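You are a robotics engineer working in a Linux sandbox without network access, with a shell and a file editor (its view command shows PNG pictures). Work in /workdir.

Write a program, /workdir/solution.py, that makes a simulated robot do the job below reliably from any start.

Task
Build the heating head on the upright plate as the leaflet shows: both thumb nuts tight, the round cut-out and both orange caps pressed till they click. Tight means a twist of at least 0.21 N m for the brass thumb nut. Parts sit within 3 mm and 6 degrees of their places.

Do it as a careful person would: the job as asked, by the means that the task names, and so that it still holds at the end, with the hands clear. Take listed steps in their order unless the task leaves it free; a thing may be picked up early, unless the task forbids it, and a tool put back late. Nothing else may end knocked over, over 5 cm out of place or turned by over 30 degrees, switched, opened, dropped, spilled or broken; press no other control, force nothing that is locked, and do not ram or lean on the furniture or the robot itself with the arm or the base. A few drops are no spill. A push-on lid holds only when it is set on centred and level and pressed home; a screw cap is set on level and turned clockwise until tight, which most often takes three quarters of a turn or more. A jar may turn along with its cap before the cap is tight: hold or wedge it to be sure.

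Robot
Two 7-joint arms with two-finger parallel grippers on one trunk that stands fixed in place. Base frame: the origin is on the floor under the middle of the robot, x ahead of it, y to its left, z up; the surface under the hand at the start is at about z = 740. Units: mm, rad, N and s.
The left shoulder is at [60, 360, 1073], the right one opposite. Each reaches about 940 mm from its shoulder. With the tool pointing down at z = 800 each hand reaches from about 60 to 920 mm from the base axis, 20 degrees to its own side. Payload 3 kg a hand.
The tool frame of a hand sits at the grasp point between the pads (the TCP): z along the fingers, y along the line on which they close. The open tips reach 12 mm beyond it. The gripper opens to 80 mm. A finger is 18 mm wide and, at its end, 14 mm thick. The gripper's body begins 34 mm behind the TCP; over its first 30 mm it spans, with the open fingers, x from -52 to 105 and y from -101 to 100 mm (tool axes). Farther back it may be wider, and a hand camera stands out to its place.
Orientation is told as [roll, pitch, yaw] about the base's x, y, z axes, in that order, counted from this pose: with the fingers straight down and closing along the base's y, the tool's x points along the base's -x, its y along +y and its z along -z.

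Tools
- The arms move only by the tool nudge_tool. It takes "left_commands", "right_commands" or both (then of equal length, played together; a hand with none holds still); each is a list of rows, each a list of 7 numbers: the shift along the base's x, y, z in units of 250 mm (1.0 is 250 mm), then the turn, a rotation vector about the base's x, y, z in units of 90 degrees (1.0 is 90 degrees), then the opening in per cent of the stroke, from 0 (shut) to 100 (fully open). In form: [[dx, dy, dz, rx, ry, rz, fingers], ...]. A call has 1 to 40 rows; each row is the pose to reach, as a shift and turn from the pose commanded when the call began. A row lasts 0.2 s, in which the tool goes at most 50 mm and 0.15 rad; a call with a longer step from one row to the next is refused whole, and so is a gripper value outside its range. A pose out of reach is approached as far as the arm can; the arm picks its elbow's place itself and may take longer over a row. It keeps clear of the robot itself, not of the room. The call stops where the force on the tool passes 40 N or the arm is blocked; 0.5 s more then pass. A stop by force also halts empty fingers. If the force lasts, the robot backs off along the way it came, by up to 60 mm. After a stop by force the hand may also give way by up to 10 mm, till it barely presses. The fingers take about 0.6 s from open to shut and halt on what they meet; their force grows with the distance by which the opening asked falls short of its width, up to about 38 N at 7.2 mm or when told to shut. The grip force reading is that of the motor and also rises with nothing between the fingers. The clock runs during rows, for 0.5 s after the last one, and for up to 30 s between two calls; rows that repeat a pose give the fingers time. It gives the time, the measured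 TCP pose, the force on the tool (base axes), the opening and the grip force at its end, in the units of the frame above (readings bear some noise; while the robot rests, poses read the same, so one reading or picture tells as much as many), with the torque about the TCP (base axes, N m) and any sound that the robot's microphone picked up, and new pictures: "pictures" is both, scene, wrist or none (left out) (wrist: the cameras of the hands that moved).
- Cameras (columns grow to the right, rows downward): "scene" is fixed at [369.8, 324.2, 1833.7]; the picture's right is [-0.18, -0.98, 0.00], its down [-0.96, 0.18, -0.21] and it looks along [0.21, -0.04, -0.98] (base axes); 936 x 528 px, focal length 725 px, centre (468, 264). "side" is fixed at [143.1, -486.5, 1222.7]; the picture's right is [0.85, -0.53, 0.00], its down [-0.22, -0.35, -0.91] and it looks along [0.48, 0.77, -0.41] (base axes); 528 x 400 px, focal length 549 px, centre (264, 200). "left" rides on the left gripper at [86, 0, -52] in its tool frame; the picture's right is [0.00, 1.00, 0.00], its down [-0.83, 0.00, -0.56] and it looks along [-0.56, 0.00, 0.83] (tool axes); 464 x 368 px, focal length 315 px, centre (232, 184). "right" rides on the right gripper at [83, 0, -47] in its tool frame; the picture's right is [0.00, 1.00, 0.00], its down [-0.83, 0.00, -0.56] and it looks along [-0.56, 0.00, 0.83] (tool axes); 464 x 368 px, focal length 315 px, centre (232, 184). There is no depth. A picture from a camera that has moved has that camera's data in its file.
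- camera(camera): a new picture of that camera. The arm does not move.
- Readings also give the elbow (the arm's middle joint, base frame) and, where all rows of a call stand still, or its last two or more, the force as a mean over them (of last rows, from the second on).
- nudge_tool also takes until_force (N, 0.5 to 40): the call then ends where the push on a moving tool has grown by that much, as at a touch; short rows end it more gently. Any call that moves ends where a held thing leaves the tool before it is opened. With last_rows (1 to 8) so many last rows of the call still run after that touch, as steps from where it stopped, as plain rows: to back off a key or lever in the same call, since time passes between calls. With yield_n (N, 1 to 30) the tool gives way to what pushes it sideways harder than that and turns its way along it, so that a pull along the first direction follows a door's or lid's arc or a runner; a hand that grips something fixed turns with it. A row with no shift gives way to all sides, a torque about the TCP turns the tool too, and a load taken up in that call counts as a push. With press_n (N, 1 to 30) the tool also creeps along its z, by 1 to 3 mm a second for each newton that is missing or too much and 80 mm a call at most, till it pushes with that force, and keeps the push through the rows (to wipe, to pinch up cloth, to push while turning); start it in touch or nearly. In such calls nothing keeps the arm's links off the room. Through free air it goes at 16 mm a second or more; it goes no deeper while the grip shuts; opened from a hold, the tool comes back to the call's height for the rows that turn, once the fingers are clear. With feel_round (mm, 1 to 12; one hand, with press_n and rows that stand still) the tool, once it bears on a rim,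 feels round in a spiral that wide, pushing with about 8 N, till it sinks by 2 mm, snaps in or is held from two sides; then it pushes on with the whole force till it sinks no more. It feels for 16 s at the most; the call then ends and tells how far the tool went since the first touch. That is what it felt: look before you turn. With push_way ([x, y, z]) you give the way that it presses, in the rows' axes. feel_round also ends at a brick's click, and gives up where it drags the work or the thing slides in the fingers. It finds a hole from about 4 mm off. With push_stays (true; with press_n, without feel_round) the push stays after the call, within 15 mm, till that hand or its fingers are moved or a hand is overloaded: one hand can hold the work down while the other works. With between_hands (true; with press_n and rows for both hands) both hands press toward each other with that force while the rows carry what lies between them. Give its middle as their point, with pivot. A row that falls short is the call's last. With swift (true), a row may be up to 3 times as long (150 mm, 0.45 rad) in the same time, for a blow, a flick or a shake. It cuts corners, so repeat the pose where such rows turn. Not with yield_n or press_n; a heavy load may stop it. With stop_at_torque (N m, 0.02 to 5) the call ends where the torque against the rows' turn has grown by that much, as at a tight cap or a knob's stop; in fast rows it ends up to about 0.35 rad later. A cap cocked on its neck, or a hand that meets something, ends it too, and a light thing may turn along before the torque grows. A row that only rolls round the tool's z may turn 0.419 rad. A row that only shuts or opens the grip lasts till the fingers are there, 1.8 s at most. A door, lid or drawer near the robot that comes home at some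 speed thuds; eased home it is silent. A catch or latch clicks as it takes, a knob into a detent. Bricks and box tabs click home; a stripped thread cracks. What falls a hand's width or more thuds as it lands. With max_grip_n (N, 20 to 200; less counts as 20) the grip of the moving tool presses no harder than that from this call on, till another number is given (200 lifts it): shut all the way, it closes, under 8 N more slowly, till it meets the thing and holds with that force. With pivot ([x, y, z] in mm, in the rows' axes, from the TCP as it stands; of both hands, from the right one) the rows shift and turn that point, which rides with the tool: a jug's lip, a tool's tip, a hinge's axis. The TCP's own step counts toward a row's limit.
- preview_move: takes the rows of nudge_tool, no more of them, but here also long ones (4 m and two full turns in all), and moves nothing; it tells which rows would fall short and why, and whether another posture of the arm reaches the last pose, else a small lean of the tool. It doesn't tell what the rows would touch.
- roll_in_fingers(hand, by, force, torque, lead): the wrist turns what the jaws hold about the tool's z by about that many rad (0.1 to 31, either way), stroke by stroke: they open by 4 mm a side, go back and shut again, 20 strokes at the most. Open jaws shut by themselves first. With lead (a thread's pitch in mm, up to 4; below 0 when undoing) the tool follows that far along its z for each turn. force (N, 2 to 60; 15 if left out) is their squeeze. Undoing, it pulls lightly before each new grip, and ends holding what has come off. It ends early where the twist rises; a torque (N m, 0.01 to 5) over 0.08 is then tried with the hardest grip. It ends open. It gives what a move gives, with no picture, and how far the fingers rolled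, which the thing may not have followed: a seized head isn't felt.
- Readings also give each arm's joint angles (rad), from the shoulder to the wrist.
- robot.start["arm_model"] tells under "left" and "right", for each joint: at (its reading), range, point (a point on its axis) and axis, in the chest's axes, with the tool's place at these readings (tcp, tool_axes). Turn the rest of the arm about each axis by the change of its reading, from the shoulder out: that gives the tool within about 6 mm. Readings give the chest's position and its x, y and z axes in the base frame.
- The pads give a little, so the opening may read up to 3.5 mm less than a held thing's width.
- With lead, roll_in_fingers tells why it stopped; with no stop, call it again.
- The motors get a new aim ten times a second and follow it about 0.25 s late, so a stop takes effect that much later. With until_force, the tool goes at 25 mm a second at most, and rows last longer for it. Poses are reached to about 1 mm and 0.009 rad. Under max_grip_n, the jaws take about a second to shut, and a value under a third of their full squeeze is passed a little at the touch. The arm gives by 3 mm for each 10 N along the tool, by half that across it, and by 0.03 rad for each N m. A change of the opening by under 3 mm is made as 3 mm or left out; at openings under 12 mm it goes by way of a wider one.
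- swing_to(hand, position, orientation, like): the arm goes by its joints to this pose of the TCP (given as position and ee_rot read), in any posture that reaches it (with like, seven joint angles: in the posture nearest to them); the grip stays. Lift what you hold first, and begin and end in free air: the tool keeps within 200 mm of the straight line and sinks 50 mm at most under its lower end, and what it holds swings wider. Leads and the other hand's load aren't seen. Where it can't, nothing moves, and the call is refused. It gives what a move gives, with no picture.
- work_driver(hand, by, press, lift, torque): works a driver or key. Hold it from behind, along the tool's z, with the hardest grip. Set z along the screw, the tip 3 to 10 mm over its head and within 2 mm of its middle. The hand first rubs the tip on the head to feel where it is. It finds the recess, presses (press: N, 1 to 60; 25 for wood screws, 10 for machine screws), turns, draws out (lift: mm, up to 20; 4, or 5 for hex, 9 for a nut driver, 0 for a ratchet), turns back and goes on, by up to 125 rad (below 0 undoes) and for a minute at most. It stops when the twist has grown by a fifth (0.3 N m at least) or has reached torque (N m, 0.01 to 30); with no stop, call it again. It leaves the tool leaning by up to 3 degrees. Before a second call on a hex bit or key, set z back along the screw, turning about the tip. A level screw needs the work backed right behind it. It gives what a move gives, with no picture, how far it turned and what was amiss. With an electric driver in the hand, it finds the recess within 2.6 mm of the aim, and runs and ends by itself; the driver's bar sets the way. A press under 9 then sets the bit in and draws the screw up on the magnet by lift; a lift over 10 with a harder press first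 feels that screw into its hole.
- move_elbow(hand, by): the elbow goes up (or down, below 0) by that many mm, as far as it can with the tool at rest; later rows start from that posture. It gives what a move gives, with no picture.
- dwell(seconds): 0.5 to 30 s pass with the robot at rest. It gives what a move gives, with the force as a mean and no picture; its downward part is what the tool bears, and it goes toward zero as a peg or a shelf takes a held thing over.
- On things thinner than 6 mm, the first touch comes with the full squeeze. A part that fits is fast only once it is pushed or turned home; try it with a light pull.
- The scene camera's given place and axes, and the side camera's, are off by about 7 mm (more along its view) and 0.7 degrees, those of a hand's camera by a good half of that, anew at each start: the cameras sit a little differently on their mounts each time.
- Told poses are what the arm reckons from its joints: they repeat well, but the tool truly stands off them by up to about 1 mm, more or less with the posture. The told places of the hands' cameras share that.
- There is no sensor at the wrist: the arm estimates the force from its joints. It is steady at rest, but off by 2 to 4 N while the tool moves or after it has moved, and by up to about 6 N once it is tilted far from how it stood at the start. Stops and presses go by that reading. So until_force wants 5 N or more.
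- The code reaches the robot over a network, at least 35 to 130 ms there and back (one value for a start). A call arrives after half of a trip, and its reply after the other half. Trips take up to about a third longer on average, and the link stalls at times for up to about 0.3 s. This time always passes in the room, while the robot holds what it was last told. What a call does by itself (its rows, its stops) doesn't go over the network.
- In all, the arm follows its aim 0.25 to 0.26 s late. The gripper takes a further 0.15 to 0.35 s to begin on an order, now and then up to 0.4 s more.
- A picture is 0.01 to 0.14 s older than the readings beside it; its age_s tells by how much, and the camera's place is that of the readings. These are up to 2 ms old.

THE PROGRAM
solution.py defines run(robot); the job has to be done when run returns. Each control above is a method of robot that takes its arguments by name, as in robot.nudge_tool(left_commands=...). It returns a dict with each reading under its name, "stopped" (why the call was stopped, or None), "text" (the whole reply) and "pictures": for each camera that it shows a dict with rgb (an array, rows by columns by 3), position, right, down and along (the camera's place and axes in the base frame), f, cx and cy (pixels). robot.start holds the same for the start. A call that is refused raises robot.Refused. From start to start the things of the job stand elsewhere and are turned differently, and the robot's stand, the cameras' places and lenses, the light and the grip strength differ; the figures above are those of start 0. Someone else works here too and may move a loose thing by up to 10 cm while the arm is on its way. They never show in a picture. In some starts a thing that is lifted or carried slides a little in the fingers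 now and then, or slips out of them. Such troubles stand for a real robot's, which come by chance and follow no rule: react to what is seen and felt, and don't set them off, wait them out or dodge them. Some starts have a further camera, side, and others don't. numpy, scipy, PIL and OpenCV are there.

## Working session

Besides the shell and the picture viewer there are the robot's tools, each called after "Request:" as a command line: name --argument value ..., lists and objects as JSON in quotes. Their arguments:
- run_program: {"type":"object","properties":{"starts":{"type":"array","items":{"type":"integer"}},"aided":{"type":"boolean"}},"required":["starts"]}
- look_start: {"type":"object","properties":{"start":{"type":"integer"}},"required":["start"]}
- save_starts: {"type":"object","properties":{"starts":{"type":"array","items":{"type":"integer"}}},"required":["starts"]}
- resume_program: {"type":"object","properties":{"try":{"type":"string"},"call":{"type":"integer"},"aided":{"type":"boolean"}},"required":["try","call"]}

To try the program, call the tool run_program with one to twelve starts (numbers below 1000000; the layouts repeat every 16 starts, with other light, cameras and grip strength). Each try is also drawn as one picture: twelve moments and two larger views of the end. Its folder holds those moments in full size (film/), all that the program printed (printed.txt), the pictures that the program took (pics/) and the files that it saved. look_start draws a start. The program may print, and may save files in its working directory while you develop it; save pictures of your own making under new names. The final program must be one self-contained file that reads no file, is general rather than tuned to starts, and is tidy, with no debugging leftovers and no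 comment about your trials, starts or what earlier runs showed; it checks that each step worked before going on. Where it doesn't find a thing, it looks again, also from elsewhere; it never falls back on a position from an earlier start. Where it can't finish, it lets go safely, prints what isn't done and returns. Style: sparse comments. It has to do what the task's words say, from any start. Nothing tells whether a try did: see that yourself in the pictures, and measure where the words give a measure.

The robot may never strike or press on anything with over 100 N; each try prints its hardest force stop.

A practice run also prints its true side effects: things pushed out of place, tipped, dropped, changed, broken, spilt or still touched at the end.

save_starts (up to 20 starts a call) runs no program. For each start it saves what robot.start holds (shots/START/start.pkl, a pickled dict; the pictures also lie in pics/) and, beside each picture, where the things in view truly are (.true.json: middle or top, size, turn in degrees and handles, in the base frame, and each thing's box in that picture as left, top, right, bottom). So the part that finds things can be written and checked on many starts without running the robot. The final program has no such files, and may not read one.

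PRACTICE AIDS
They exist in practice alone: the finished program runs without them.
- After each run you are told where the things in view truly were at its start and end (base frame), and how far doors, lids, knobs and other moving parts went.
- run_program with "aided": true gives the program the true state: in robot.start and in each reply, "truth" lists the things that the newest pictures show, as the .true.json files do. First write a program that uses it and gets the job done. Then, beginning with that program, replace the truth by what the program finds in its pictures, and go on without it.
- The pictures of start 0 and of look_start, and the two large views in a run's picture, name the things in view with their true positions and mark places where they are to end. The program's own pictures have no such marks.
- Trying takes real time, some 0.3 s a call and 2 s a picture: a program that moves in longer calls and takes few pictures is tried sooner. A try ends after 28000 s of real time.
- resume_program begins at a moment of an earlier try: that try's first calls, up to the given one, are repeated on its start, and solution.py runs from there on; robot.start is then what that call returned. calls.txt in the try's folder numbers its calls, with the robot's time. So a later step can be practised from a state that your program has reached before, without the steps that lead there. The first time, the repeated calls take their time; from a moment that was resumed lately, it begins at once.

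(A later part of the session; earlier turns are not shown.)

```bash
cd /workdir && cat dev/synth.py
```

```text
import os; os.environ['OPENBLAS_NUM_THREADS']='1'
import sys,time,pickle; sys.path.insert(0,'/workdir/src'); sys.path.insert(0,'/workdir/dev')
from a_shapes import *
import a_shapes as S
f4=np.float32
# name: (srgb colour, metal, gloss, colour jitter, texture)
MAT=dict(table=((170,158,135),0,0,.025,'cloud'),wood=((170,122,70),0,.02,.07,'grain'),pad=((168,117,62),0,.03,.06,'spots'),base=((88,47,34),0,.05,.08,'cloud'),
 alu=((152,150,152),.55,.3,.04,'alu'),holder=((160,156,154),.4,.2,.04,'alu'),steel=((150,148,150),.6,.6,.04,'alu'),zinc=((165,170,163),.85,1.,.04,'speck'),washer=((150,154,150),.8,1.,.04,'alu'),
 brass=((170,122,28),.8,.9,.08,None),flange=((40,37,37),0,.06,.05,'cloud'),tube=((24,23,21),0,.05,.05,None),black=((30,29,28),0,.08,.05,None),rubber=((42,40,39),0,.01,.04,None),
 finger=((185,186,188),0,.05,.04,None),blue=((30,52,130),0,.15,.10,None),orange=((210,90,38),0,.08,.07,None),red=((185,30,36),0,.08,.08,None),button=((135,22,24),0,.08,.08,None),
 cream=((175,155,115),0,.05,.04,None),white=((195,190,182),0,.1,.03,None),yellow=((170,172,25),0,.08,.08,None),green=((22,135,72),0,.08,.08,None),paper=((200,194,190),0,0,.03,'leaflet'),card=((190,184,180),0,0,.03,None),
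 tape=((175,168,162),0,0,.04,'text'),wall=((180,175,172),0,0,.06,'cloud'),floor=((40,110,90),0,0,.2,'patch'),bench=((32,32,36),0,.02,.1,None),robot=((205,205,208),0,.15,.04,None),
 clip=((205,155,25),0,.06,.06,None),junk0=((0,0,0),0,.1,0,None),junk1=((0,0,0),0,.1,0,None),junk2=((0,0,0),.5,.5,0,None))
MI={k:i for i,k in enumerate(MAT)}; TEX=[v[4] for v in MAT.values()]
def nrm(T):
    N=np.cross(T[:,1]-T[:,0],T[:,2]-T[:,0]); return N/(np.linalg.norm(N,axis=1,keepdims=True)+1e-12)
class Vis:
    def __init__(s,*pieces,crease=.8):
        s.T=np.concatenate([m.triangles for m,_ in pieces]); s.mat=np.concatenate([np.full(len(m.triangles),MI[n]) for m,n in pieces])
        N=nrm(s.T); V=np.repeat(N[:,None],3,1).reshape(-1,3); key=np.unique(np.round(s.T.reshape(-1,3),2),axis=0,return_inverse=True)[1].ravel()
        out=V.copy(); o=np.argsort(key); 
        if crease<1:
          for g in np.split(o,np.flatnonzero(np.diff(key[o]))+1):
            n=V[g]; u=np.unique(np.round(n,3),axis=0); out[g]=((n@u.T)>crease)@u
        s.N=(out/np.linalg.norm(out,axis=1,keepdims=True)).reshape(-1,3,3)
        P=s.T.reshape(-1,3); s.c=(P.min(0)+P.max(0))/2; s.r=np.linalg.norm(P-s.c,axis=1).max()
W='background'
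def La(profile,count=24): return lathe(W,profile,count=count)
def ring(r,h,bore,cb,c): return La([(cb,0),(r-c,0),(r,c),(r,h-c),(r-c,h),(cb,h),(bore,h-(cb-bore)),(bore,cb-bore),(cb,0)])
def Bx(x,y,z0,z1,c=0,at=(0,0)): return prism(rectangle(x,y,c)+at,z0,z1,W)
def holed(hx,hy,z0,z1,holes,corner=0):
    """plate with holes (x,y,outline,depth or None)"""
    out=[band(loop(rectangle(hx,hy,corner),z0),loop(rectangle(hx,hy,corner),z1),W,0)]
    holes=sorted(holes,key=lambda h:h[0]); cuts=[-hy]+[(a[0]+a[1][:,1].max()+b[0]+b[1][:,1].min())/2 for a,b in zip(holes,holes[1:])]+[hy]
    for (y,o,depth),lo,hi in zip(holes,cuts,cuts[1:]):
        R=rectangle(hx,hy,corner); R=np.c_[R[:,0],R[:,1].clip(lo,hi)]
        if corner: R[np.isclose(R[:,1],lo)&(lo>-hy),0]=np.sign(R[np.isclose(R[:,1],lo)&(lo>-hy),0])*hx; R[np.isclose(R[:,1],hi)&(hi<hy),0]=np.sign(R[np.isclose(R[:,1],hi)&(hi<hy),0])*hx
        c=o.mean(0)+(0,y); I=o+(0,y); ang=lambda P:np.arctan2(P[:,1]-c[1],P[:,0]-c[0])
        A=np.unique(np.round(np.r_[ang(R),ang(I)],6))
        def hit(P):
            d=np.c_[np.cos(A),np.sin(A)]; e=np.roll(P,-1,0)-P; k=np.abs(e).sum(1)>1e-9; n=np.c_[e[:,1],-e[:,0]][k]; den=d@n.T
            return c+d*np.where(den>1e-9,((P[k]-c)*n).sum(1)/np.where(den>1e-9,den,1),1e9).min(1)[:,None]
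        O,J=hit(R),hit(I); zb=z0 if depth is None else z1-depth
        out+=[band(loop(O,z1),loop(J,z1),W,0),band(loop(I,z1),loop(I,zb),W,0)]
        out+=[band(loop(J,z0),loop(O,z0),W,0)] if depth is None else [lid(I,zb,W,0),lid(R,z0,W,0,False)]
    return join(out)
C16=lambda r:circle(r,20)*1.008
def rivets(pts,z): return join([La([(3.2,z),(2.6,z+.7),(1.2,z+1.1),(0,z+1.2)],10).at(shift(x,y)) for x,y in pts])
def knurl():
    o=circle(14,72)*np.where(np.arange(72)%3==0,.955,1.003)[:,None]
    return band(loop(o*.96,5),loop(o,5.7),W,0)+band(loop(o,5.7),loop(o,14.3),W,0)+band(loop(o,14.3),loop(o*.96,15),W,0)+band(loop(o*.96,15),loop(circle(3.7,72),15),W,0)+band(loop(circle(7,72),5),loop(o*.96,5),W,0)
def sub(m,name): k=m.labels//3==CLASSES.index(name); return Mesh(m.triangles[k],m.labels[k])
def tagvis():
    r=circle(8); b=np.vstack([r[18:],r[:7],[(-19,8),(-19,-8)]]); A=np.arctan2(b[:,1],b[:,0]); A=np.unique(np.r_[A,np.linspace(-3.1,3.1,20)]); d=np.c_[np.cos(A),np.sin(A)]
    e=np.roll(b,-1,0)-b; n=np.c_[e[:,1],-e[:,0]]; den=d@n.T; O=d*np.where(den>1e-9,(b*n).sum(1)/np.where(den>1e-9,den,1),1e9).min(1)[:,None]; J=d*3.4
    blade=join([band(loop(O,0),loop(O,1.8),W,0),band(loop(O,1.8),loop(J,1.8),W,0),band(loop(J,1.8),loop(J,0),W,0),band(loop(J,0),loop(O,0),W,0)])
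    F=shift(z=5)@turn(Y,90*DEG); o=rectangle(5,7.8,2.5)
    sl=join([lid(o*.75,-38,W,0,False),band(loop(o*.75,-38),loop(o,-36.8),W,0),band(loop(o,-36.8),loop(o,-20.2),W,0),band(loop(o,-20.2),loop(o*.75,-19),W,0),lid(o*.75,-19,W,0)])
    return Vis((blade,'brass'),(sl.at(F),'yellow'),(Bx(5.1,1.6,-38.1,-18.9).at(F),'green'))
H4=lambda:[(y,C16(r),None) for y,r in four_holes(3.5,5.4)]
side=lambda r,x,y,z:lid(circle(r,16),0,W,0).at(shift(x,y,z)@turn(Y,np.sign(x)*90*DEG))
VIS=dict(
 plate=Vis((holed(11,70,-100,0,[(-37,C16(3.5),32),(37,C16(4),25),(0,rectangle(4.5,23.5,3),63)]),'alu'),(sub(MESHES['plate'],'rod'),'zinc'),(side(7,-11.05,37,-14),'red'),(join([side(3.7,x,y,-55) for x in(-11.05,11.05) for y in(-41,41)]),'black')),
 holder=Vis((holed(21.5,80.5,10,40,[(0,rectangle(11.4,70.5),25)]),'holder'),(Bx(45,95,0,10,1.5),'base'),(rivets([(x,y) for x in(-36,36) for y in(-86,86)],10),'washer'),(Bx(6,36,10,10.1,0,(-33,0)),'tape')),
 rack=Vis((holed(24,80,0,34,[(y,C16(r)-(4,0),d) for y,r,d in[(-62,4.8,8),(-22,4.8,8),(22,3.8,20),(62,3.4,28)]]).at(shift(-24))+holed(24,80,0,34,[(0,rectangle(4.7,24)+(6,0),30)]).at(shift(24)),'wood'),(rivets([(34,-66),(34,66)],34),'washer')),
 board=Vis((sub(MESHES['board'],'wood'),'wood'),(sub(MESHES['board'],'rod')+rivets([(34,0)],8),'washer')),
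 leaflet=Vis((MESHES['leaflet'],'paper'),(Bx(90,150,0,2,0,(100,0))+Bx(130,150,-2,0,0,(130,0)).at(shift(190)@turn(Y,-104*DEG)),'card')),
 element=Vis((sub(MESHES['element'],'tube'),'tube'),(sub(MESHES['element'],'rod'),'zinc')),tag=tagvis(),
 link=Vis((La([(0,0),(2.7,0),(3.5,.8),(3.5,22)]),'zinc'),(La([(3.5,22),(6,22),(6.5,22.5),(6.5,36.2),(5.7,37),(0,37)]),'red')),
 sensor=Vis((La([(0,0),(2.2,0),(3,1),(3,30)])+La([(0,30),(6.7,30),(6.7,41.7),(5.7,42.5),(0,42.5)],6),'brass'),(La([(3.9,42.5),(3.9,45.3),(3.3,46),(0,46)]),'black')),
 bead=Vis((ring(7.5,13,2.5,3.4,.7),'blue')),spacer=Vis((ring(8,18,3.6,4.4,.7),'steel')),washer=Vis((ring(7.9,1.8,3.3,3.5,.2),'washer')),
 nut=Vis((knurl()+La([(3.7,15),(3.1,14.4),(3.1,.6),(3.7,0),(7,0),(7,5)]),'brass'),crease=.93),
 cutout=Vis((La([(0,0),(7.2,0),(8,.8),(8,6)]),'steel'),(La([(8,6),(7.9,6),(7.9,16.1),(7.3,16.8),(0,16.8)]),'cream'),(La([(2.5,16.8),(2.5,19.5),(2.2,19.8),(0,19.8)]),'button')),
 bush=Vis((La([(3,0),(4.5,0),(4.5,8),(7.5,8),(7.5,18.3),(6.8,19),(3.4,19),(2.5,18.1),(2.5,.5),(3,0)]),'white')),
 cap=Vis((La([(0,12),(2.2,12),(2.2,1),(3.2,0),(6.2,0),(6.5,.3),(6.5,14),(4.7,16),(0,16)]),'orange')),
 shield=Vis((holed(26.5,74,10,12,H4())+Bx(1,74,0,10,0,(25.5,0))+Bx(1,74,0,10,0,(-25.5,0)),'steel')),pad=Vis((holed(22,72,0,10,H4(),3),'pad')),
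 flange=Vis((holed(25,74,0,10,H4()+[(0,C16(8.4),4)],6)+join([Bx(21,1,10,13,0,(0,y)) for y in(-66.5,-45.5,45.5,66.5)]),'flange')))
LAB=dict(MESHES); LAB['plate']=MESHES['plate']+prism(rectangle(11,70),-100,-74,'plate'); LAB['leaflet']=MESHES['leaflet']+Mesh(VIS['leaflet'].T[VIS['leaflet'].mat==MI['card']],label('leaflet',0))
def add(name,vis,cls,kind=0):
    VIS[name]=vis; LAB[name]=Mesh(vis.T,label(cls,kind))
r0=np.random.default_rng(0)
def fingervis(r):
    a=9+r.normal(0,.15); t=7.7+r.normal(0,.2); c=r.uniform(1,3); across=turn(X,-90*DEG); y1=r.uniform(.8,2.2); y0=r.uniform(-.4,.2)
    cen=np.array([0,-2.9]); O=rectangle(a,9.15,.2)+cen; I=rectangle(a-r.uniform(0,1),9.15-r.uniform(0,1),c)+cen
    pad=join([band(loop(I,y0+1),loop(O,y1+1),W,0),band(loop(O,y1+1),loop(O,t),W,0),lid(O,t,W,0),lid(I,y0+1,W,0,False)]); g=r.uniform(1,2)
    for sx in(-1,1):
        for sz in(-1,1):
            Q=np.clip((I-cen)*(sx,sz),g*.4,None)*(sx,sz)+cen; Q2=np.clip((I-cen)*(sx,sz)*.97,g,None)*(sx,sz)+cen
            pad+=band(loop(Q2,y0),loop(Q,y0+1),W,0)+lid(Q2,y0,W,0,False)
    pad=pad.at(across); k=t+r.uniform(4.2,5)
    tip=prism(rectangle(a-.2,9.1)+cen,t,k,W).at(across)
    body=band(loop(rectangle(10.5,5)+(0,21+r.normal()),-24),loop(rectangle(a-.2,(k-t+1)/2)+(0,(k+t-1)/2),-6.3),W,0)+prism(rectangle(10.5,5)+(0,21),-40,-24,W)
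    return Vis((pad,'rubber'),(tip+body,'finger'),crease=1),Mesh(pad.triangles,label('rubber',0))+tip+body
for i in range(12): VIS[f'finger{i}'],LAB[f'finger{i}']=fingervis(r0); LAB[f'finger{i}'].labels=np.where(LAB[f'finger{i}'].labels<3,0,LAB[f'finger{i}'].labels)
add('knob',Vis((La([(0,0),(11,0),(11,2.5),(10,2.6),(9,15),(8,16),(0,16)],18),'black'),(Bx(3.5,.6,16,16.1,0,(4,0)),'white'),crease=.97),'clutter')
add('clip',Vis((Bx(14,6,5,11,1)+Bx(4,6,0,5,1,(10,0))+Bx(4,6,0,5,1,(-10,0)),'clip')),'clutter')
add('motor',Vis((Bx(38,19,0,30,6),'steel'),(Bx(6,20,0,32,5,(44,0))+Bx(4,4,30,30.2,2,(10,0)),'black'),(La([(2,0),(2,15),(0,15)],8).at(shift(-38,0,15)@turn(Y,-90*DEG)),'zinc')),'clutter')
add('sink',Vis((Bx(20,12,0,3)+join([Bx(.7,12,3,22,0,(x,0)) for x in np.linspace(-19,19,9)]),'alu')),'clutter')
for i in range(40):
    ps=[]
    for j in range(r0.integers(1,5)):
        h=r0.uniform(3,30); m=Bx(*r0.uniform(3,35,2),0,h,r0.choice([0,2])) if r0.random()<.7 else La([(0,0),(q:=r0.choice([r0.uniform(2,4),r0.uniform(10,25)]),0),(q,h),(0,h)],12)
        ps.append((m.at(shift(*r0.normal(0,12,2),j*r0.uniform(0,5))@turn(Z,r0.choice([0,r0.uniform(0,6)]))),r0.choice(['junk0','junk1','junk2','green','black'])))
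    add(f'junk{i}',Vis(*ps),'clutter')
def grid(x0,x1,y0,y1,n):
    xs=np.linspace(x0,x1,n+1); ys=np.linspace(y0,y1,n+1)
    return join([lid(np.array([(b,d),(a,d),(a,c),(b,c)]),0,W,0) for a,b in zip(xs,xs[1:]) for c,d in zip(ys,ys[1:])])
add('robot',Vis((La([(0,0),(70,0),(70,20),(55,60),(55,200),(40,260),(0,280)],16),'robot'),(La([(56,120),(56,135)],16),'black')),W)
add('bench',Vis((Bx(90,300,-30,25),'bench')),W)
LEAF=(cv2.imread('/workdir/dev/leaflet.png')[...,::-1]/f4(200)).astype(f4)**2.2
LEAFS=[cv2.GaussianBlur(LEAF,(0,0),s) for s in(.3,.8,1.5)]
TXT=np.full((48,288),255,'u1'); cv2.putText(TXT,'HEATING HEAD',(14,37),0,1.17,25,4,cv2.LINE_AA); TXT=TXT/f4(255)
def noise(n,s,r): 
    k=np.fft.fftfreq(n); K=k[:,None]**2+k**2; a=np.fft.ifft2(np.fft.fft2(r.normal(size=(n,n)))*np.exp(-K*(2*np.pi*s)**2/2)).real; return (a/a.std()).astype(f4)
NZ=noise(256,2,r0); NZ=(NZ*.35+noise(256,6,r0)*.55+noise(256,16,r0)*.75); N1=noise(256,2,r0)
def samp(t,u,v,border=cv2.BORDER_WRAP):
    n=len(u); m=-n%1024; u=np.pad(u.astype(f4),(0,m)).reshape(-1,1024); v=np.pad(v.astype(f4),(0,m)).reshape(-1,1024)
    if border==cv2.BORDER_WRAP: u%=256; v%=256
    o=cv2.remap(t,u,v,cv2.INTER_LINEAR,borderMode=border); return o.reshape(n+m,-1)[:n].squeeze(-1) if t.ndim==2 else o.reshape(n+m,-1)[:n]
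HEIGHT=dict(element=120,link=37,sensor=46,bead=13,spacer=18,shield=12,pad=10,flange=13,tag=10,washer=1.8,nut=15,cutout=19.8,bush=19,cap=16)
WIDTH=dict(element=42,link=13,sensor=12.5,bead=15,spacer=16,shield=53,pad=44,flange=50,tag=12,washer=15.8,nut=28,cutout=16,bush=15,cap=13)
ORDER=[('element',0,-63),('link',37,-22),('sensor',-37,-30),('bead',19,1),('bead',-19,1),('spacer',56,0),('spacer',-56,0),('shield',0,8),('pad',0,20),('flange',0,30),('tag',56,40),('washer',-56,40),
 ('nut',56,41.8),('nut',-56,41.8),('cutout',0,36),('bush',19,32),('bush',-19,32),('cap',19,51),('cap',-19,51)]
R0=pose(rotation=np.diag([-1.,1,-1])); MOUNT=pose((86.35,0,-52.1),np.array([(0,1,0),(-.827,0,-.562),(-.562,0,.827)]).T)
def jit(r,t,a): return pose(r.normal(0,t,3),spin(r.normal(0,a*DEG,3)))
def rest(name,F,z):
    F=F.copy(); F[2,3]+=z-apply(F,VIS[name].T.reshape(-1,3))[:,2].min(); return F
def loose(name,r,xy,z):
    u=r.random(); tilt=0
    if name in('cap','cutout'): tilt=90 if u<.8 else 0 if u<.93 else 180
    elif name in('link','sensor'): tilt=0 if u<.72 else 84 if u<.97 else 180
    elif name=='element': tilt=90
    elif name in('tag','washer'): tilt=0 if u<.6 else r.uniform(5,55) if u<.9 else 180
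    elif name in('bead','spacer','bush','nut'): tilt=0 if u<.8 else 90 if u<.93 else 180
    elif u>.95: tilt=180
    ax=turn(Z,r.uniform(0,7)) if name in('tag','sensor') else np.eye(4)
    return rest(name,shift(*xy)@turn(Z,r.uniform(0,7))@turn(Y,tilt*DEG)@ax,z)
def scene(r):
    I=[]; P=shift(655,300,853)@turn(Z,r.normal(0,.03)); RK=shift(602+r.normal(0,15),525+r.normal(0,15),740)@turn(Z,r.normal(0,.05)); B=shift(602+r.normal(0,15),75+r.normal(0,15),740)@turn(Z,r.normal(0,.05))
    LF=shift(r.uniform(760,880),r.uniform(230,480),740)@turn(Z,r.normal(0,.1))
    I+=[('plate',P),('holder',P@shift(z=-113)),('rack',RK),('board',B),('leaflet',LF)]
    k=0 if r.random()<.2 else r.integers(0,20); mode=r.choice(['look','plate','grasp','hold'],p=[.56,.17,.07,.20]); held=None; foci=[]; lo=[]
    if k==19 and mode in('hold',): k=18
    hot=np.array([r.uniform(350,850),r.uniform(-130,850)]); taken=[]
    def ground(xy,rad):
        for F,hx,hy,z in((P,24,83,None),(RK,48,80,774),(B,48,84,748),(P,45,95,750),(LF@shift(100),95,210,None)):
            q=np.abs(apply(inverse(F),[*xy,0])[:2])-(hx,hy)
            if q.max()<-3 and rad<30 and z: return z
            if q.max()<rad*.7: return None
        return 740
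    def spot(rad,near=None):
        for t in range(30):
            xy=near+r.normal(0,25,2) if near is not None and t<10 else hot+r.normal(0,38,2) if r.random()<(.55 if rad<30 else .25) else np.array([r.uniform(320,860),r.uniform(-140,880)])
            z=ground(xy,rad)
            if z and all(np.hypot(*(xy-c))>(rad+q)*(.55 if max(rad,q)>50 else .95) for c,q in taken): break
        taken.append((xy,rad)); return xy,z or 740
    es=jit(r,.4,.6) if k<8 else jit(r,.15,.1); dz=r.normal(0,.8)
    for i,(n,y,z) in enumerate(ORDER):
        F=P@(es if n in('element','bead','cap') else np.eye(4))@shift(0,y,z+(dz if n in('element','bead','cap') else 0))@jit(r,.2,.2 if n in('shield','pad','flange','element') else 1)
        if n=='tag': F=F@turn(Z,r.normal(0,.07))
        elif n not in('element','shield','pad','flange'): F=F@turn(Z,r.uniform(0,7))
        if i<k:
            if i==k-1 and r.random()<.25: F=F@shift(z=r.uniform(0,max(3,48-z) if n!='element' else 30))@jit(r,0,2 if n in('shield','pad','flange','element') else 6)
            I.append((n,F)); foci.append((apply(F,VIS[n].c),1+3*(i>=k-2)))
        elif i==k and mode=='hold': held=(n,F)
        else:
            if n=='element' and r.random()<.9: F=RK@shift(30,0,4)@jit(r,.5,1.5)
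            elif n=='bush' and r.random()<.7: F=RK@shift(-28,-22 if y>0 else -62,26)@jit(r,.2,1)
            elif n in('tag','washer') and r.random()<.15: F=B@shift(26,50 if n=='tag' else -50,16)@turn(Z,r.normal(0,.2))
            else: F=loose(n,r,*spot(VIS[n].r*(1 if VIS[n].r>50 else .8),B[:2,3] if n in('tag','washer') and r.random()<.75 else None))
            I.append((n,F)); lo.append((n,F))
    for n in r.choice(['bead','spacer','washer','nut','cutout','bush','cap','link','sensor','tag','washer','cutout','spacer'],r.integers(0,9)):
        F=loose(n,r,*spot(VIS[n].r*.8)); I.append((n,F)); lo.append((n,F))
    junk=[]
    for n in list(r.choice(['knob','clip','motor','sink'],r.integers(0,4)))+[f'junk{j}' for j in r.integers(0,40,r.integers(0,4))]:
        xy,z=spot(VIS[n].r); F=shift(*xy,z)@turn(Z,r.uniform(0,7)); I.append((n,F)); junk.append((n,F))
    if r.random()<.5: I+=[('bench',shift(r.uniform(60,160),r.uniform(0,500),740)),('robot',shift(60,r.uniform(200,500),765))]
    if r.random()<.2: I.append(('robot',shift(r.uniform(300,700),r.uniform(-300,-100),r.uniform(800,1000))@jit(r,0,60)))
    yaw=r.uniform(-np.pi,np.pi) if r.random()<.6 else r.choice([0,90,-90])*DEG+r.normal(0,.1); width=r.choice([80,r.uniform(0,80)]); M=MOUNT@jit(r,2,.8)
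    if mode in('look','plate') or (mode=='grasp' and not lo):
        u=r.random()
        if mode=='plate': T=apply(P,(0,r.uniform(-65,65),r.uniform(-10,55))); d=r.uniform(100,260)
        elif u<.62 and lo:
            n,F=lo[r.integers(len(lo))]; T=apply(F,VIS[n].c+r.uniform(-1,1,3)*np.ptp(VIS[n].T.reshape(-1,3),axis=0)*.4); d=r.uniform(100,400)
        elif u<.70 and junk: n,F=junk[0]; T=apply(F,VIS[n].c); d=r.uniform(130,450)
        else:
            F,s=[(P@shift(z=-60),(40,80,50)),(RK@shift(z=30),(50,80,20)),(B@shift(z=8),(50,85,2)),(LF@turn(Y,-60*DEG)@shift(80),(100,220,1)),(shift(600,400,740),(450,700,1))][r.choice(5,p=[.25,.15,.15,.3,.15])]
            T=apply(F,r.uniform(-1,1,3)*s); d=r.uniform(130,480)
        R=turn(Z,yaw)@turn(Y,r.uniform(-28,40)*DEG)@turn(X,r.normal(0,.1))@R0
        ray=unit([r.uniform(-.6,.6),r.uniform(-.45,.45),1]); H=R.copy(); H[:3,3]=T-apply(R@M,ray*d); foc=[T]
    else:
        n,F=held if held else lo[r.integers(len(lo))]
        up=F[2,2]>.7; flat=n in('shield','pad','flange')
        if held:
            tilt=r.choice([0,r.normal(0,.25)],p=[.7,.3]) if n not in('cap','cutout') else r.choice([-45*DEG+r.normal(0,.2),r.normal(0,.3)],p=[.75,.25])
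            gy=r.choice([-90,90])*DEG if flat else r.choice([0,180])*DEG if n in('element','tag') else r.choice([yaw,np.pi/2,-np.pi/2])
            gz=dict(element=r.uniform(100,122),link=r.uniform(30,42),sensor=r.uniform(37,48),washer=r.uniform(10,12.5),bush=r.uniform(17,26)).get(n,r.uniform(11.5,19))
            if n in('cap','cutout'): gz=r.uniform(8,20)
            F=F if flat or n in('element','tag') else pose(F[:3,3])
            G=shift(r.uniform(-32,-24) if n=='tag' else 0,r.normal(0,15) if flat else 0,gz)@turn(Z,gy)@turn(Y,tilt)@R0@shift(r.normal(0,1.5),r.normal(0,.2))@turn(Y,r.normal(0,.06))
            if r.random()<.65: F=shift(r.normal(0,2),r.normal(0,2))@F; F[2,3]=max(F[2,3],(853+(57 if n not in('element','link','sensor','cutout') else 0)))+r.uniform(-8,25)
            else: xy,z=spot(20); F=shift(*xy,z+r.choice([r.uniform(0,30),r.uniform(30,220)]))@turn(Z,r.uniform(0,7))@turn(Y,r.choice([0,r.uniform(-1.6,1.6)]) if n in('cap','cutout') else r.normal(0,.1))@pose(rotation=F[:3,:3])
            H=F@G; width=WIDTH[n]-r.uniform(0,2); I.append((n,F@turn(Z,0 if flat or n in('element','tag') else r.normal(0,.1)+gy)))
            foc=[apply(F,VIS[n].c+r.uniform(-1,1,3)*np.ptp(VIS[n].T.reshape(-1,3),axis=0)*.45),apply(F,(0,0,r.uniform(-15,5))),H[:3,3]]
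        else:
            c=apply(F,VIS[n].c); H=shift(*(c+r.normal(0,2,3)))@shift(z=r.uniform(5,50)+(50 if n=='element' else 0))@turn(Z,yaw)@turn(Y,r.choice([0,r.uniform(-.5,.9)]))@R0
            width=min(80,WIDTH[n]+r.uniform(4,40)); foc=[c,c,H[:3,3]]
    fn=f'finger{r.integers(12)}'; I+=[(fn,H@shift(y=width/2)),(fn,H@turn(Z,np.pi)@shift(y=width/2))]
    if r.random()<.12: foc=foc+[apply(H,(0,r.choice([-1,1])*(width/2+4),3))]*2
    return I,H@M,foc
GRID={}
def render(I,CAM,f,centre,size,r,ss=2):
    """centre: principal point in crop pixel coordinates"""
    inv=inverse(CAM); w,h=size[0]*ss,size[1]*ss; F=f*ss; c=(np.array(centre)+.5)*ss-.5
    pl=np.array([(1,0,c[0]/F),(-1,0,(w-c[0])/F),(0,1,c[1]/F),(0,-1,(h-c[1])/F)]); pl/=np.linalg.norm(pl,axis=1,keepdims=True)
    I=[(n,A,inv@A) for n,A in I]; I=[(n,A,Q) for n,A,Q in I if (pl@apply(Q,VIS[n].c)).min()>-VIS[n].r]
    u,v=np.meshgrid(np.arange(w,dtype=f4),np.arange(h,dtype=f4)); ray=np.stack([(u-f4(c[0]))/f4(F),(v-f4(c[1]))/f4(F),np.ones_like(u)],-1).reshape(-1,3)@CAM[:3,:3].T.astype(f4); eye=CAM[:3,3].astype(f4)
    t=(740-eye[2])/np.minimum(ray[:,2],-.02); Pw=eye+ray*t[:,None]; mat=np.zeros(w*h,int); N=np.zeros((w*h,3),f4); N[:,2]=1
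    mat[Pw[:,0]>r.uniform(1000,1150)]=MI['wall']; mat[Pw[:,1]>r.uniform(900,1050)]=MI['wall']; mat[Pw[:,0]<r.uniform(150,300)]=MI[r.choice(['floor','bench','wall'])]
    L=Pw.copy(); lab=np.zeros(w*h,'u1'); isf=np.zeros(w*h,bool)
    if I:
        T=np.concatenate([apply(Q,VIS[n].T) for n,A,Q in I]); idx,iz=rasterize(T,F,c,(w,h)); idx=idx.ravel(); iz=iz.ravel(); k=np.flatnonzero((idx>=0)&(iz*t>.999)); ti=idx[k]
        used,ti=np.unique(ti,return_inverse=True); Tw=apply(CAM,T[used]); Nw=np.concatenate([VIS[n].N@A[:3,:3].T for n,A,Q in I])[used]
        own=np.concatenate([np.full(len(VIS[n].T),i) for i,(n,A,Q) in enumerate(I)])[used]
        Pw[k]=eye+ray[k]/iz[k,None].astype(f4); mat[k]=np.concatenate([VIS[n].mat for n,A,Q in I])[used][ti]
        E=np.stack([Tw[:,1]-Tw[:,0],Tw[:,2]-Tw[:,0],nrm(Tw)],1); G=np.linalg.solve(E,np.stack([Nw[:,1]-Nw[:,0],Nw[:,2]-Nw[:,0],0*Nw[:,0]],1)).astype(f4)
        N[k]=Nw[:,0].astype(f4)[ti]+np.einsum('ni,nij->nj',Pw[k]-Tw[:,0].astype(f4)[ti],G[ti]); o=own[ti]
        for i in np.unique(own):
            q=k[o==i]; n,A,_=I[i]; A=inverse(A@shift(z=5)@turn(Y,-60*DEG) if n=='leaflet' else A); L[q]=apply(A,Pw[q]); isf[q]=n.startswith('finger')
        idx,iz=rasterize(np.concatenate([apply(Q,LAB[n].triangles) for n,A,Q in I]),F,c,(w,h)); idx=idx.ravel(); k=np.flatnonzero((idx>=0)&(iz.ravel()*t>.999)); lab[k]=np.concatenate([LAB[n].labels for n,A,Q in I])[idx[k]]
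    col=np.array([m[0] for m in MAT.values()],f4)/255
    for j in('junk0','junk1'): col[MI[j]]=np.array([(30,140,60),(200,200,200),(30,30,32),(120,120,125),(90,45,35),(20,90,50),(220,215,200),(190,30,30),(205,160,30)][r.integers(9)])/255*r.uniform(.8,1.1)
    col[MI['junk2']]=r.uniform(.4,.7)
    J=np.array([m[3] for m in MAT.values()])[:,None]; col=(col*np.exp(r.normal(0,1,col.shape)*J*.55+r.normal(0,.06,(len(col),1))))**2.2
    if r.random()<.15: col[0]*=np.exp(r.normal(0,.05,3)+r.normal(0,.25))
    met=(np.array([m[1] for m in MAT.values()])*r.uniform(.6,1.3,len(col))).clip(0,1).astype(f4); glo=(np.array([m[2] for m in MAT.values()])*r.uniform(.3,1.6,len(col))).astype(f4)
    alb=col.astype(f4)[mat]; dist=np.median(np.linalg.norm(Pw[::97]-eye,axis=1))
    for m in np.flatnonzero(np.bincount(mat)):
        tx=TEX[m]
        if not tx: continue
        q=np.flatnonzero(mat==m); x,y,z=L[q].T; a,b=r.uniform(0,256,2); g=1
        if tx=='cloud': s=r.uniform(.15,.6); g=1+r.uniform(.02,.1)*samp(NZ,(x+z)*s+a,(y+z*.7)*s+b)
        elif tx=='patch': alb[q[samp(NZ,x*.3+a,y*.3+b)>.3]]=.3
        elif tx=='grain': g=1+r.uniform(.04,.17)*samp(NZ,(x+z)*r.uniform(.8,2.5)+a+y*r.normal(0,.15),y*.2+b)
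        elif tx=='spots': g=1-r.uniform(.05,.2)*(samp(N1,(x+z)*1.3+a,(y+z)*1.3+b)-.6).clip(0)+.04*samp(NZ,x+a,y+b)
        elif tx=='alu':
            g=1+r.uniform(0,.05)*samp(NZ,(x+z)*2+a,(y+z*.3)*2+b); s=r.choice([.03,.1,.3])*(np.abs(N[q,2])>.9)+.02
            N[q,0]+=s*samp(NZ,(x+z)*2+b,y*.7+a); N[q,1]+=s*samp(NZ,(x+z)*2+a,y*.7+b)
        elif tx=='speck':
            g=1+r.uniform(.05,.25)*samp(N1,(x-y)*3+a,z*r.uniform(1.5,4)+b); N[q,2]+=r.choice([.05,.15,.4])*np.sin(z*r.uniform(4,6.5)); N[q,0]+=.12*samp(N1,(x-y)*3+b,z*3+a)
        elif tx=='text': g=samp(TXT,(36-y)*4,(-27-x)*4,cv2.BORDER_REPLICATE)
        elif tx=='leaflet':
            c3=samp(LEAFS[min(2,int(dist/150))],(y+210)*2.5,x*2.5,cv2.BORDER_REPLICATE); c3[z<-.5]=r.uniform(.7,1); alb[q]*=c3[:,r.permutation(3)] if r.random()<.08 else c3; continue
        alb[q]*=np.asarray(g,f4).clip(.05)[...,None]
    N/=np.sqrt((N*N).sum(1))[:,None]; ray/=np.sqrt((ray*ray).sum(1))[:,None]; dn=(ray*N).sum(1); Rf=ray-2*dn[:,None]*N
    Ls=np.c_[r.normal(0,.6,(3,2)),np.ones(3)]; Ls[2]=-ray[len(ray)//2]+r.normal(0,.3,3)
    if r.random()<.25: Ls[0]=ray[len(ray)//2+w//2]*(1,1,-1)+r.normal(0,.15,3)
    Ls=(Ls/np.linalg.norm(Ls,axis=1,keepdims=True)).astype(f4); kl=(r.uniform(0,1,3)*(.6,.4,.3)).astype(f4); amb=r.uniform(.35,1); hs=r.uniform(.2,.45)
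    shade=(amb*(1-hs+hs*N[:,2])+(N@Ls.T).clip(0)@kl)/(amb+Ls[:,2].clip(0)@kl)
    tint=np.exp(r.normal(0,.03,3)+np.array([.06,0,-.1])*r.uniform(0,1.5)).astype(f4); shade=shade[:,None]*(1+(tint-1)*(1-N[:,2:]))
    up=1/(1+np.exp(-Rf[:,2:]*f4(r.uniform(3,12)))); env=(col[0]/col[0].mean()*r.uniform(.45,1.05)).astype(f4)*(1-up)+up*(r.uniform(.5,1.3)+(r.uniform(-.45,.3))*Rf[:,2:].clip(0))*np.exp(r.normal(0,.03,3)).astype(f4)
    a,b=r.uniform(0,256,2); env*=np.exp(r.uniform(.05,.35)*samp(NZ,Rf[:,0]*25+Rf[:,2]*15+a,Rf[:,1]*25+b))[:,None]
    spec=np.exp((Rf@Ls.T-1)*np.exp(r.uniform(np.log(8),np.log(90),3)).astype(f4))@(r.uniform(0,1,3)*(9,5,1.5)).astype(f4)
    mm=met[mat][:,None]; gg=glo[mat][:,None]
    img=alb*((1-mm)*shade+mm*(env+gg*spec[:,None]))+(1-mm)*gg*(.12*spec[:,None]+.04*env*(1+4*(1+dn[:,None]).clip(0,1)**3))*(mm<.1)
    hz=Pw[:,2].reshape(h,w); ppm=F/dist; hz=np.where(isf.reshape(h,w),np.median(hz),hz).astype(f4); ao=np.ones((h,w),f4); small=cv2.resize(hz,(w//4,h//4),interpolation=cv2.INTER_NEAREST)
    for rad,kk in((r.uniform(1.5,4),r.uniform(.1,.6)),(r.uniform(6,16),r.uniform(.15,.9))):
        acc=np.zeros_like(small); n=12; sh=r.normal(0,.4,2)
        for j in range(n):
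            d=rad*ppm/4*np.sqrt((j+.5)/n)*1.5; dx,dy=d*(np.cos(j*2.4)+sh[0]),d*(np.sin(j*2.4)+sh[1])
            dz=cv2.warpAffine(small,np.array([[1,0,dx],[0,1,dy]]),small.shape[::-1],flags=cv2.INTER_NEAREST,borderMode=cv2.BORDER_REPLICATE)-small
            acc+=(dz/rad).clip(0,1)/(1+(dz/rad/6)**2)
        acc=cv2.GaussianBlur(acc/n,(0,0),max(.5,rad*ppm/4*.22)); ao*=1-kk*cv2.resize(acc,(w,h))*(.4+.6*np.abs(N[:,2]).reshape(h,w)+.3)
    ao=ao.ravel().clip(.12); ao[isf]=r.uniform(.6,1.3)
    hole=(lab%3==2)&~np.isin(mat,[MI[k] for k in('red','black','steel','zinc','tube')])|(lab%3==2)&np.isin(lab//3,[CLASSES.index(k) for k in('spacer','shield')])&(mat!=MI['zinc'])
    ao[hole]*=np.where(np.isin(lab[hole]//3,[14,15]),r.uniform(.5,1),r.uniform(.08,.6))
    s=r.uniform(.05,.25); a,b=r.uniform(0,256,2); sd=samp(NZ,(Pw[:,0]+Pw[:,2]*.4)*s+a,(Pw[:,1]-Pw[:,2]*.3)*s+b); ao*=1-r.uniform(0,.5)/(1+np.exp(-(sd-r.normal(.3,.5))*r.uniform(1,7)))
    img*=ao[:,None]*f4(np.exp(r.normal(0.03,.15))); img=img.clip(0); p=r.uniform(2,5); img=(img/(1+img**p)**(1/p))**f4(1/2.2); img=img.reshape(h,w,3)
    if ss>1:
        box=cv2.resize(img,size,interpolation=cv2.INTER_AREA)
        if r.random()<.4: ch=(np.indices(size[::-1]).sum(0)%2==0)[...,None] if r.random()<.0 else None; box=.5*box+.25*(img[::2,::2]+img[1::2,1::2])
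        img=box
    return (img*255+.5).clip(0,255).astype('u1'),lab.reshape(h,w)
def sample(r,size=144):
    while True:
        I,CAM,foc=scene(r)
        if CAM[2,3]<780 or (np.abs(CAM[:3,3]-(655,300,850))<(45,95,85)).all() or apply(inverse(I[4][1]@turn(Y,-60*DEG)),CAM[:3,3])[2]<40: continue
        out=[]; f=314.7*np.exp(r.normal(0,.04))
        for T in [foc[j] for j in r.permutation(len(foc))[:1+(r.random()<.3)]]:
            q=apply(inverse(CAM),T)
            if q[2]<40: continue
            uv=q[:2]/q[2]*f+(231.5,183.5)+r.normal(0,14,2); o=(uv-size/2).clip(-10,(474-size,385-size))
            out.append(render(I,CAM,f,(231.5,183.5)-o,(size,size),r))
        if out: return out
PAL=np.random.default_rng(3).integers(40,255,(22,3)); PAL[0]=0
PAL[1:]=[(70,70,70),(120,50,30),(150,150,190),(0,255,255),(170,120,60),(90,0,120),(255,0,0),(255,200,0),(0,60,255),(255,0,255),(120,200,160),(255,150,90),(60,110,90),(170,255,0),(255,150,200),(255,255,0),(0,200,0),(255,255,255),(255,100,0),(100,100,160),(200,0,100)]
def colour(lab): return (PAL[lab//3]*np.array([.7,1,.35])[lab%3][...,None]).astype('u1')
if __name__=='__main__':
    if sys.argv[1]=='show':
        from lib import sheet
        r=np.random.default_rng(int(sys.argv[2])); t=time.time(); o=[]
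        while len(o)<72: o+=sample(r)
        print((time.time()-t)/len(o)); sheet([a for a,b in o[:72]],'../v/a.png',cols=12); sheet([colour(b)[::2,::2] for a,b in o[:72]],'../v/b.png',cols=12)
    else:
        r=np.random.default_rng(int(sys.argv[2])); os.makedirs('/workdir/data',exist_ok=True)
        for s in range(int(sys.argv[3])):
            o=[]
            while len(o)<1000:
                try: o+=[(cv2.imencode('.jpg',a,[cv2.IMWRITE_JPEG_QUALITY,98,cv2.IMWRITE_JPEG_SAMPLING_FACTOR,cv2.IMWRITE_JPEG_SAMPLING_FACTOR_444])[1].tobytes(),cv2.imencode('.png',b)[1].tobytes()) for a,b in sample(r)]
                except np.linalg.LinAlgError: pass
            pickle.dump(o,open(f'/workdir/data/tmp{sys.argv[2]}','wb')); os.rename(f'/workdir/data/tmp{sys.argv[2]}',f'/workdir/data/syn_{sys.argv[2]}_{s}.pkl')
```

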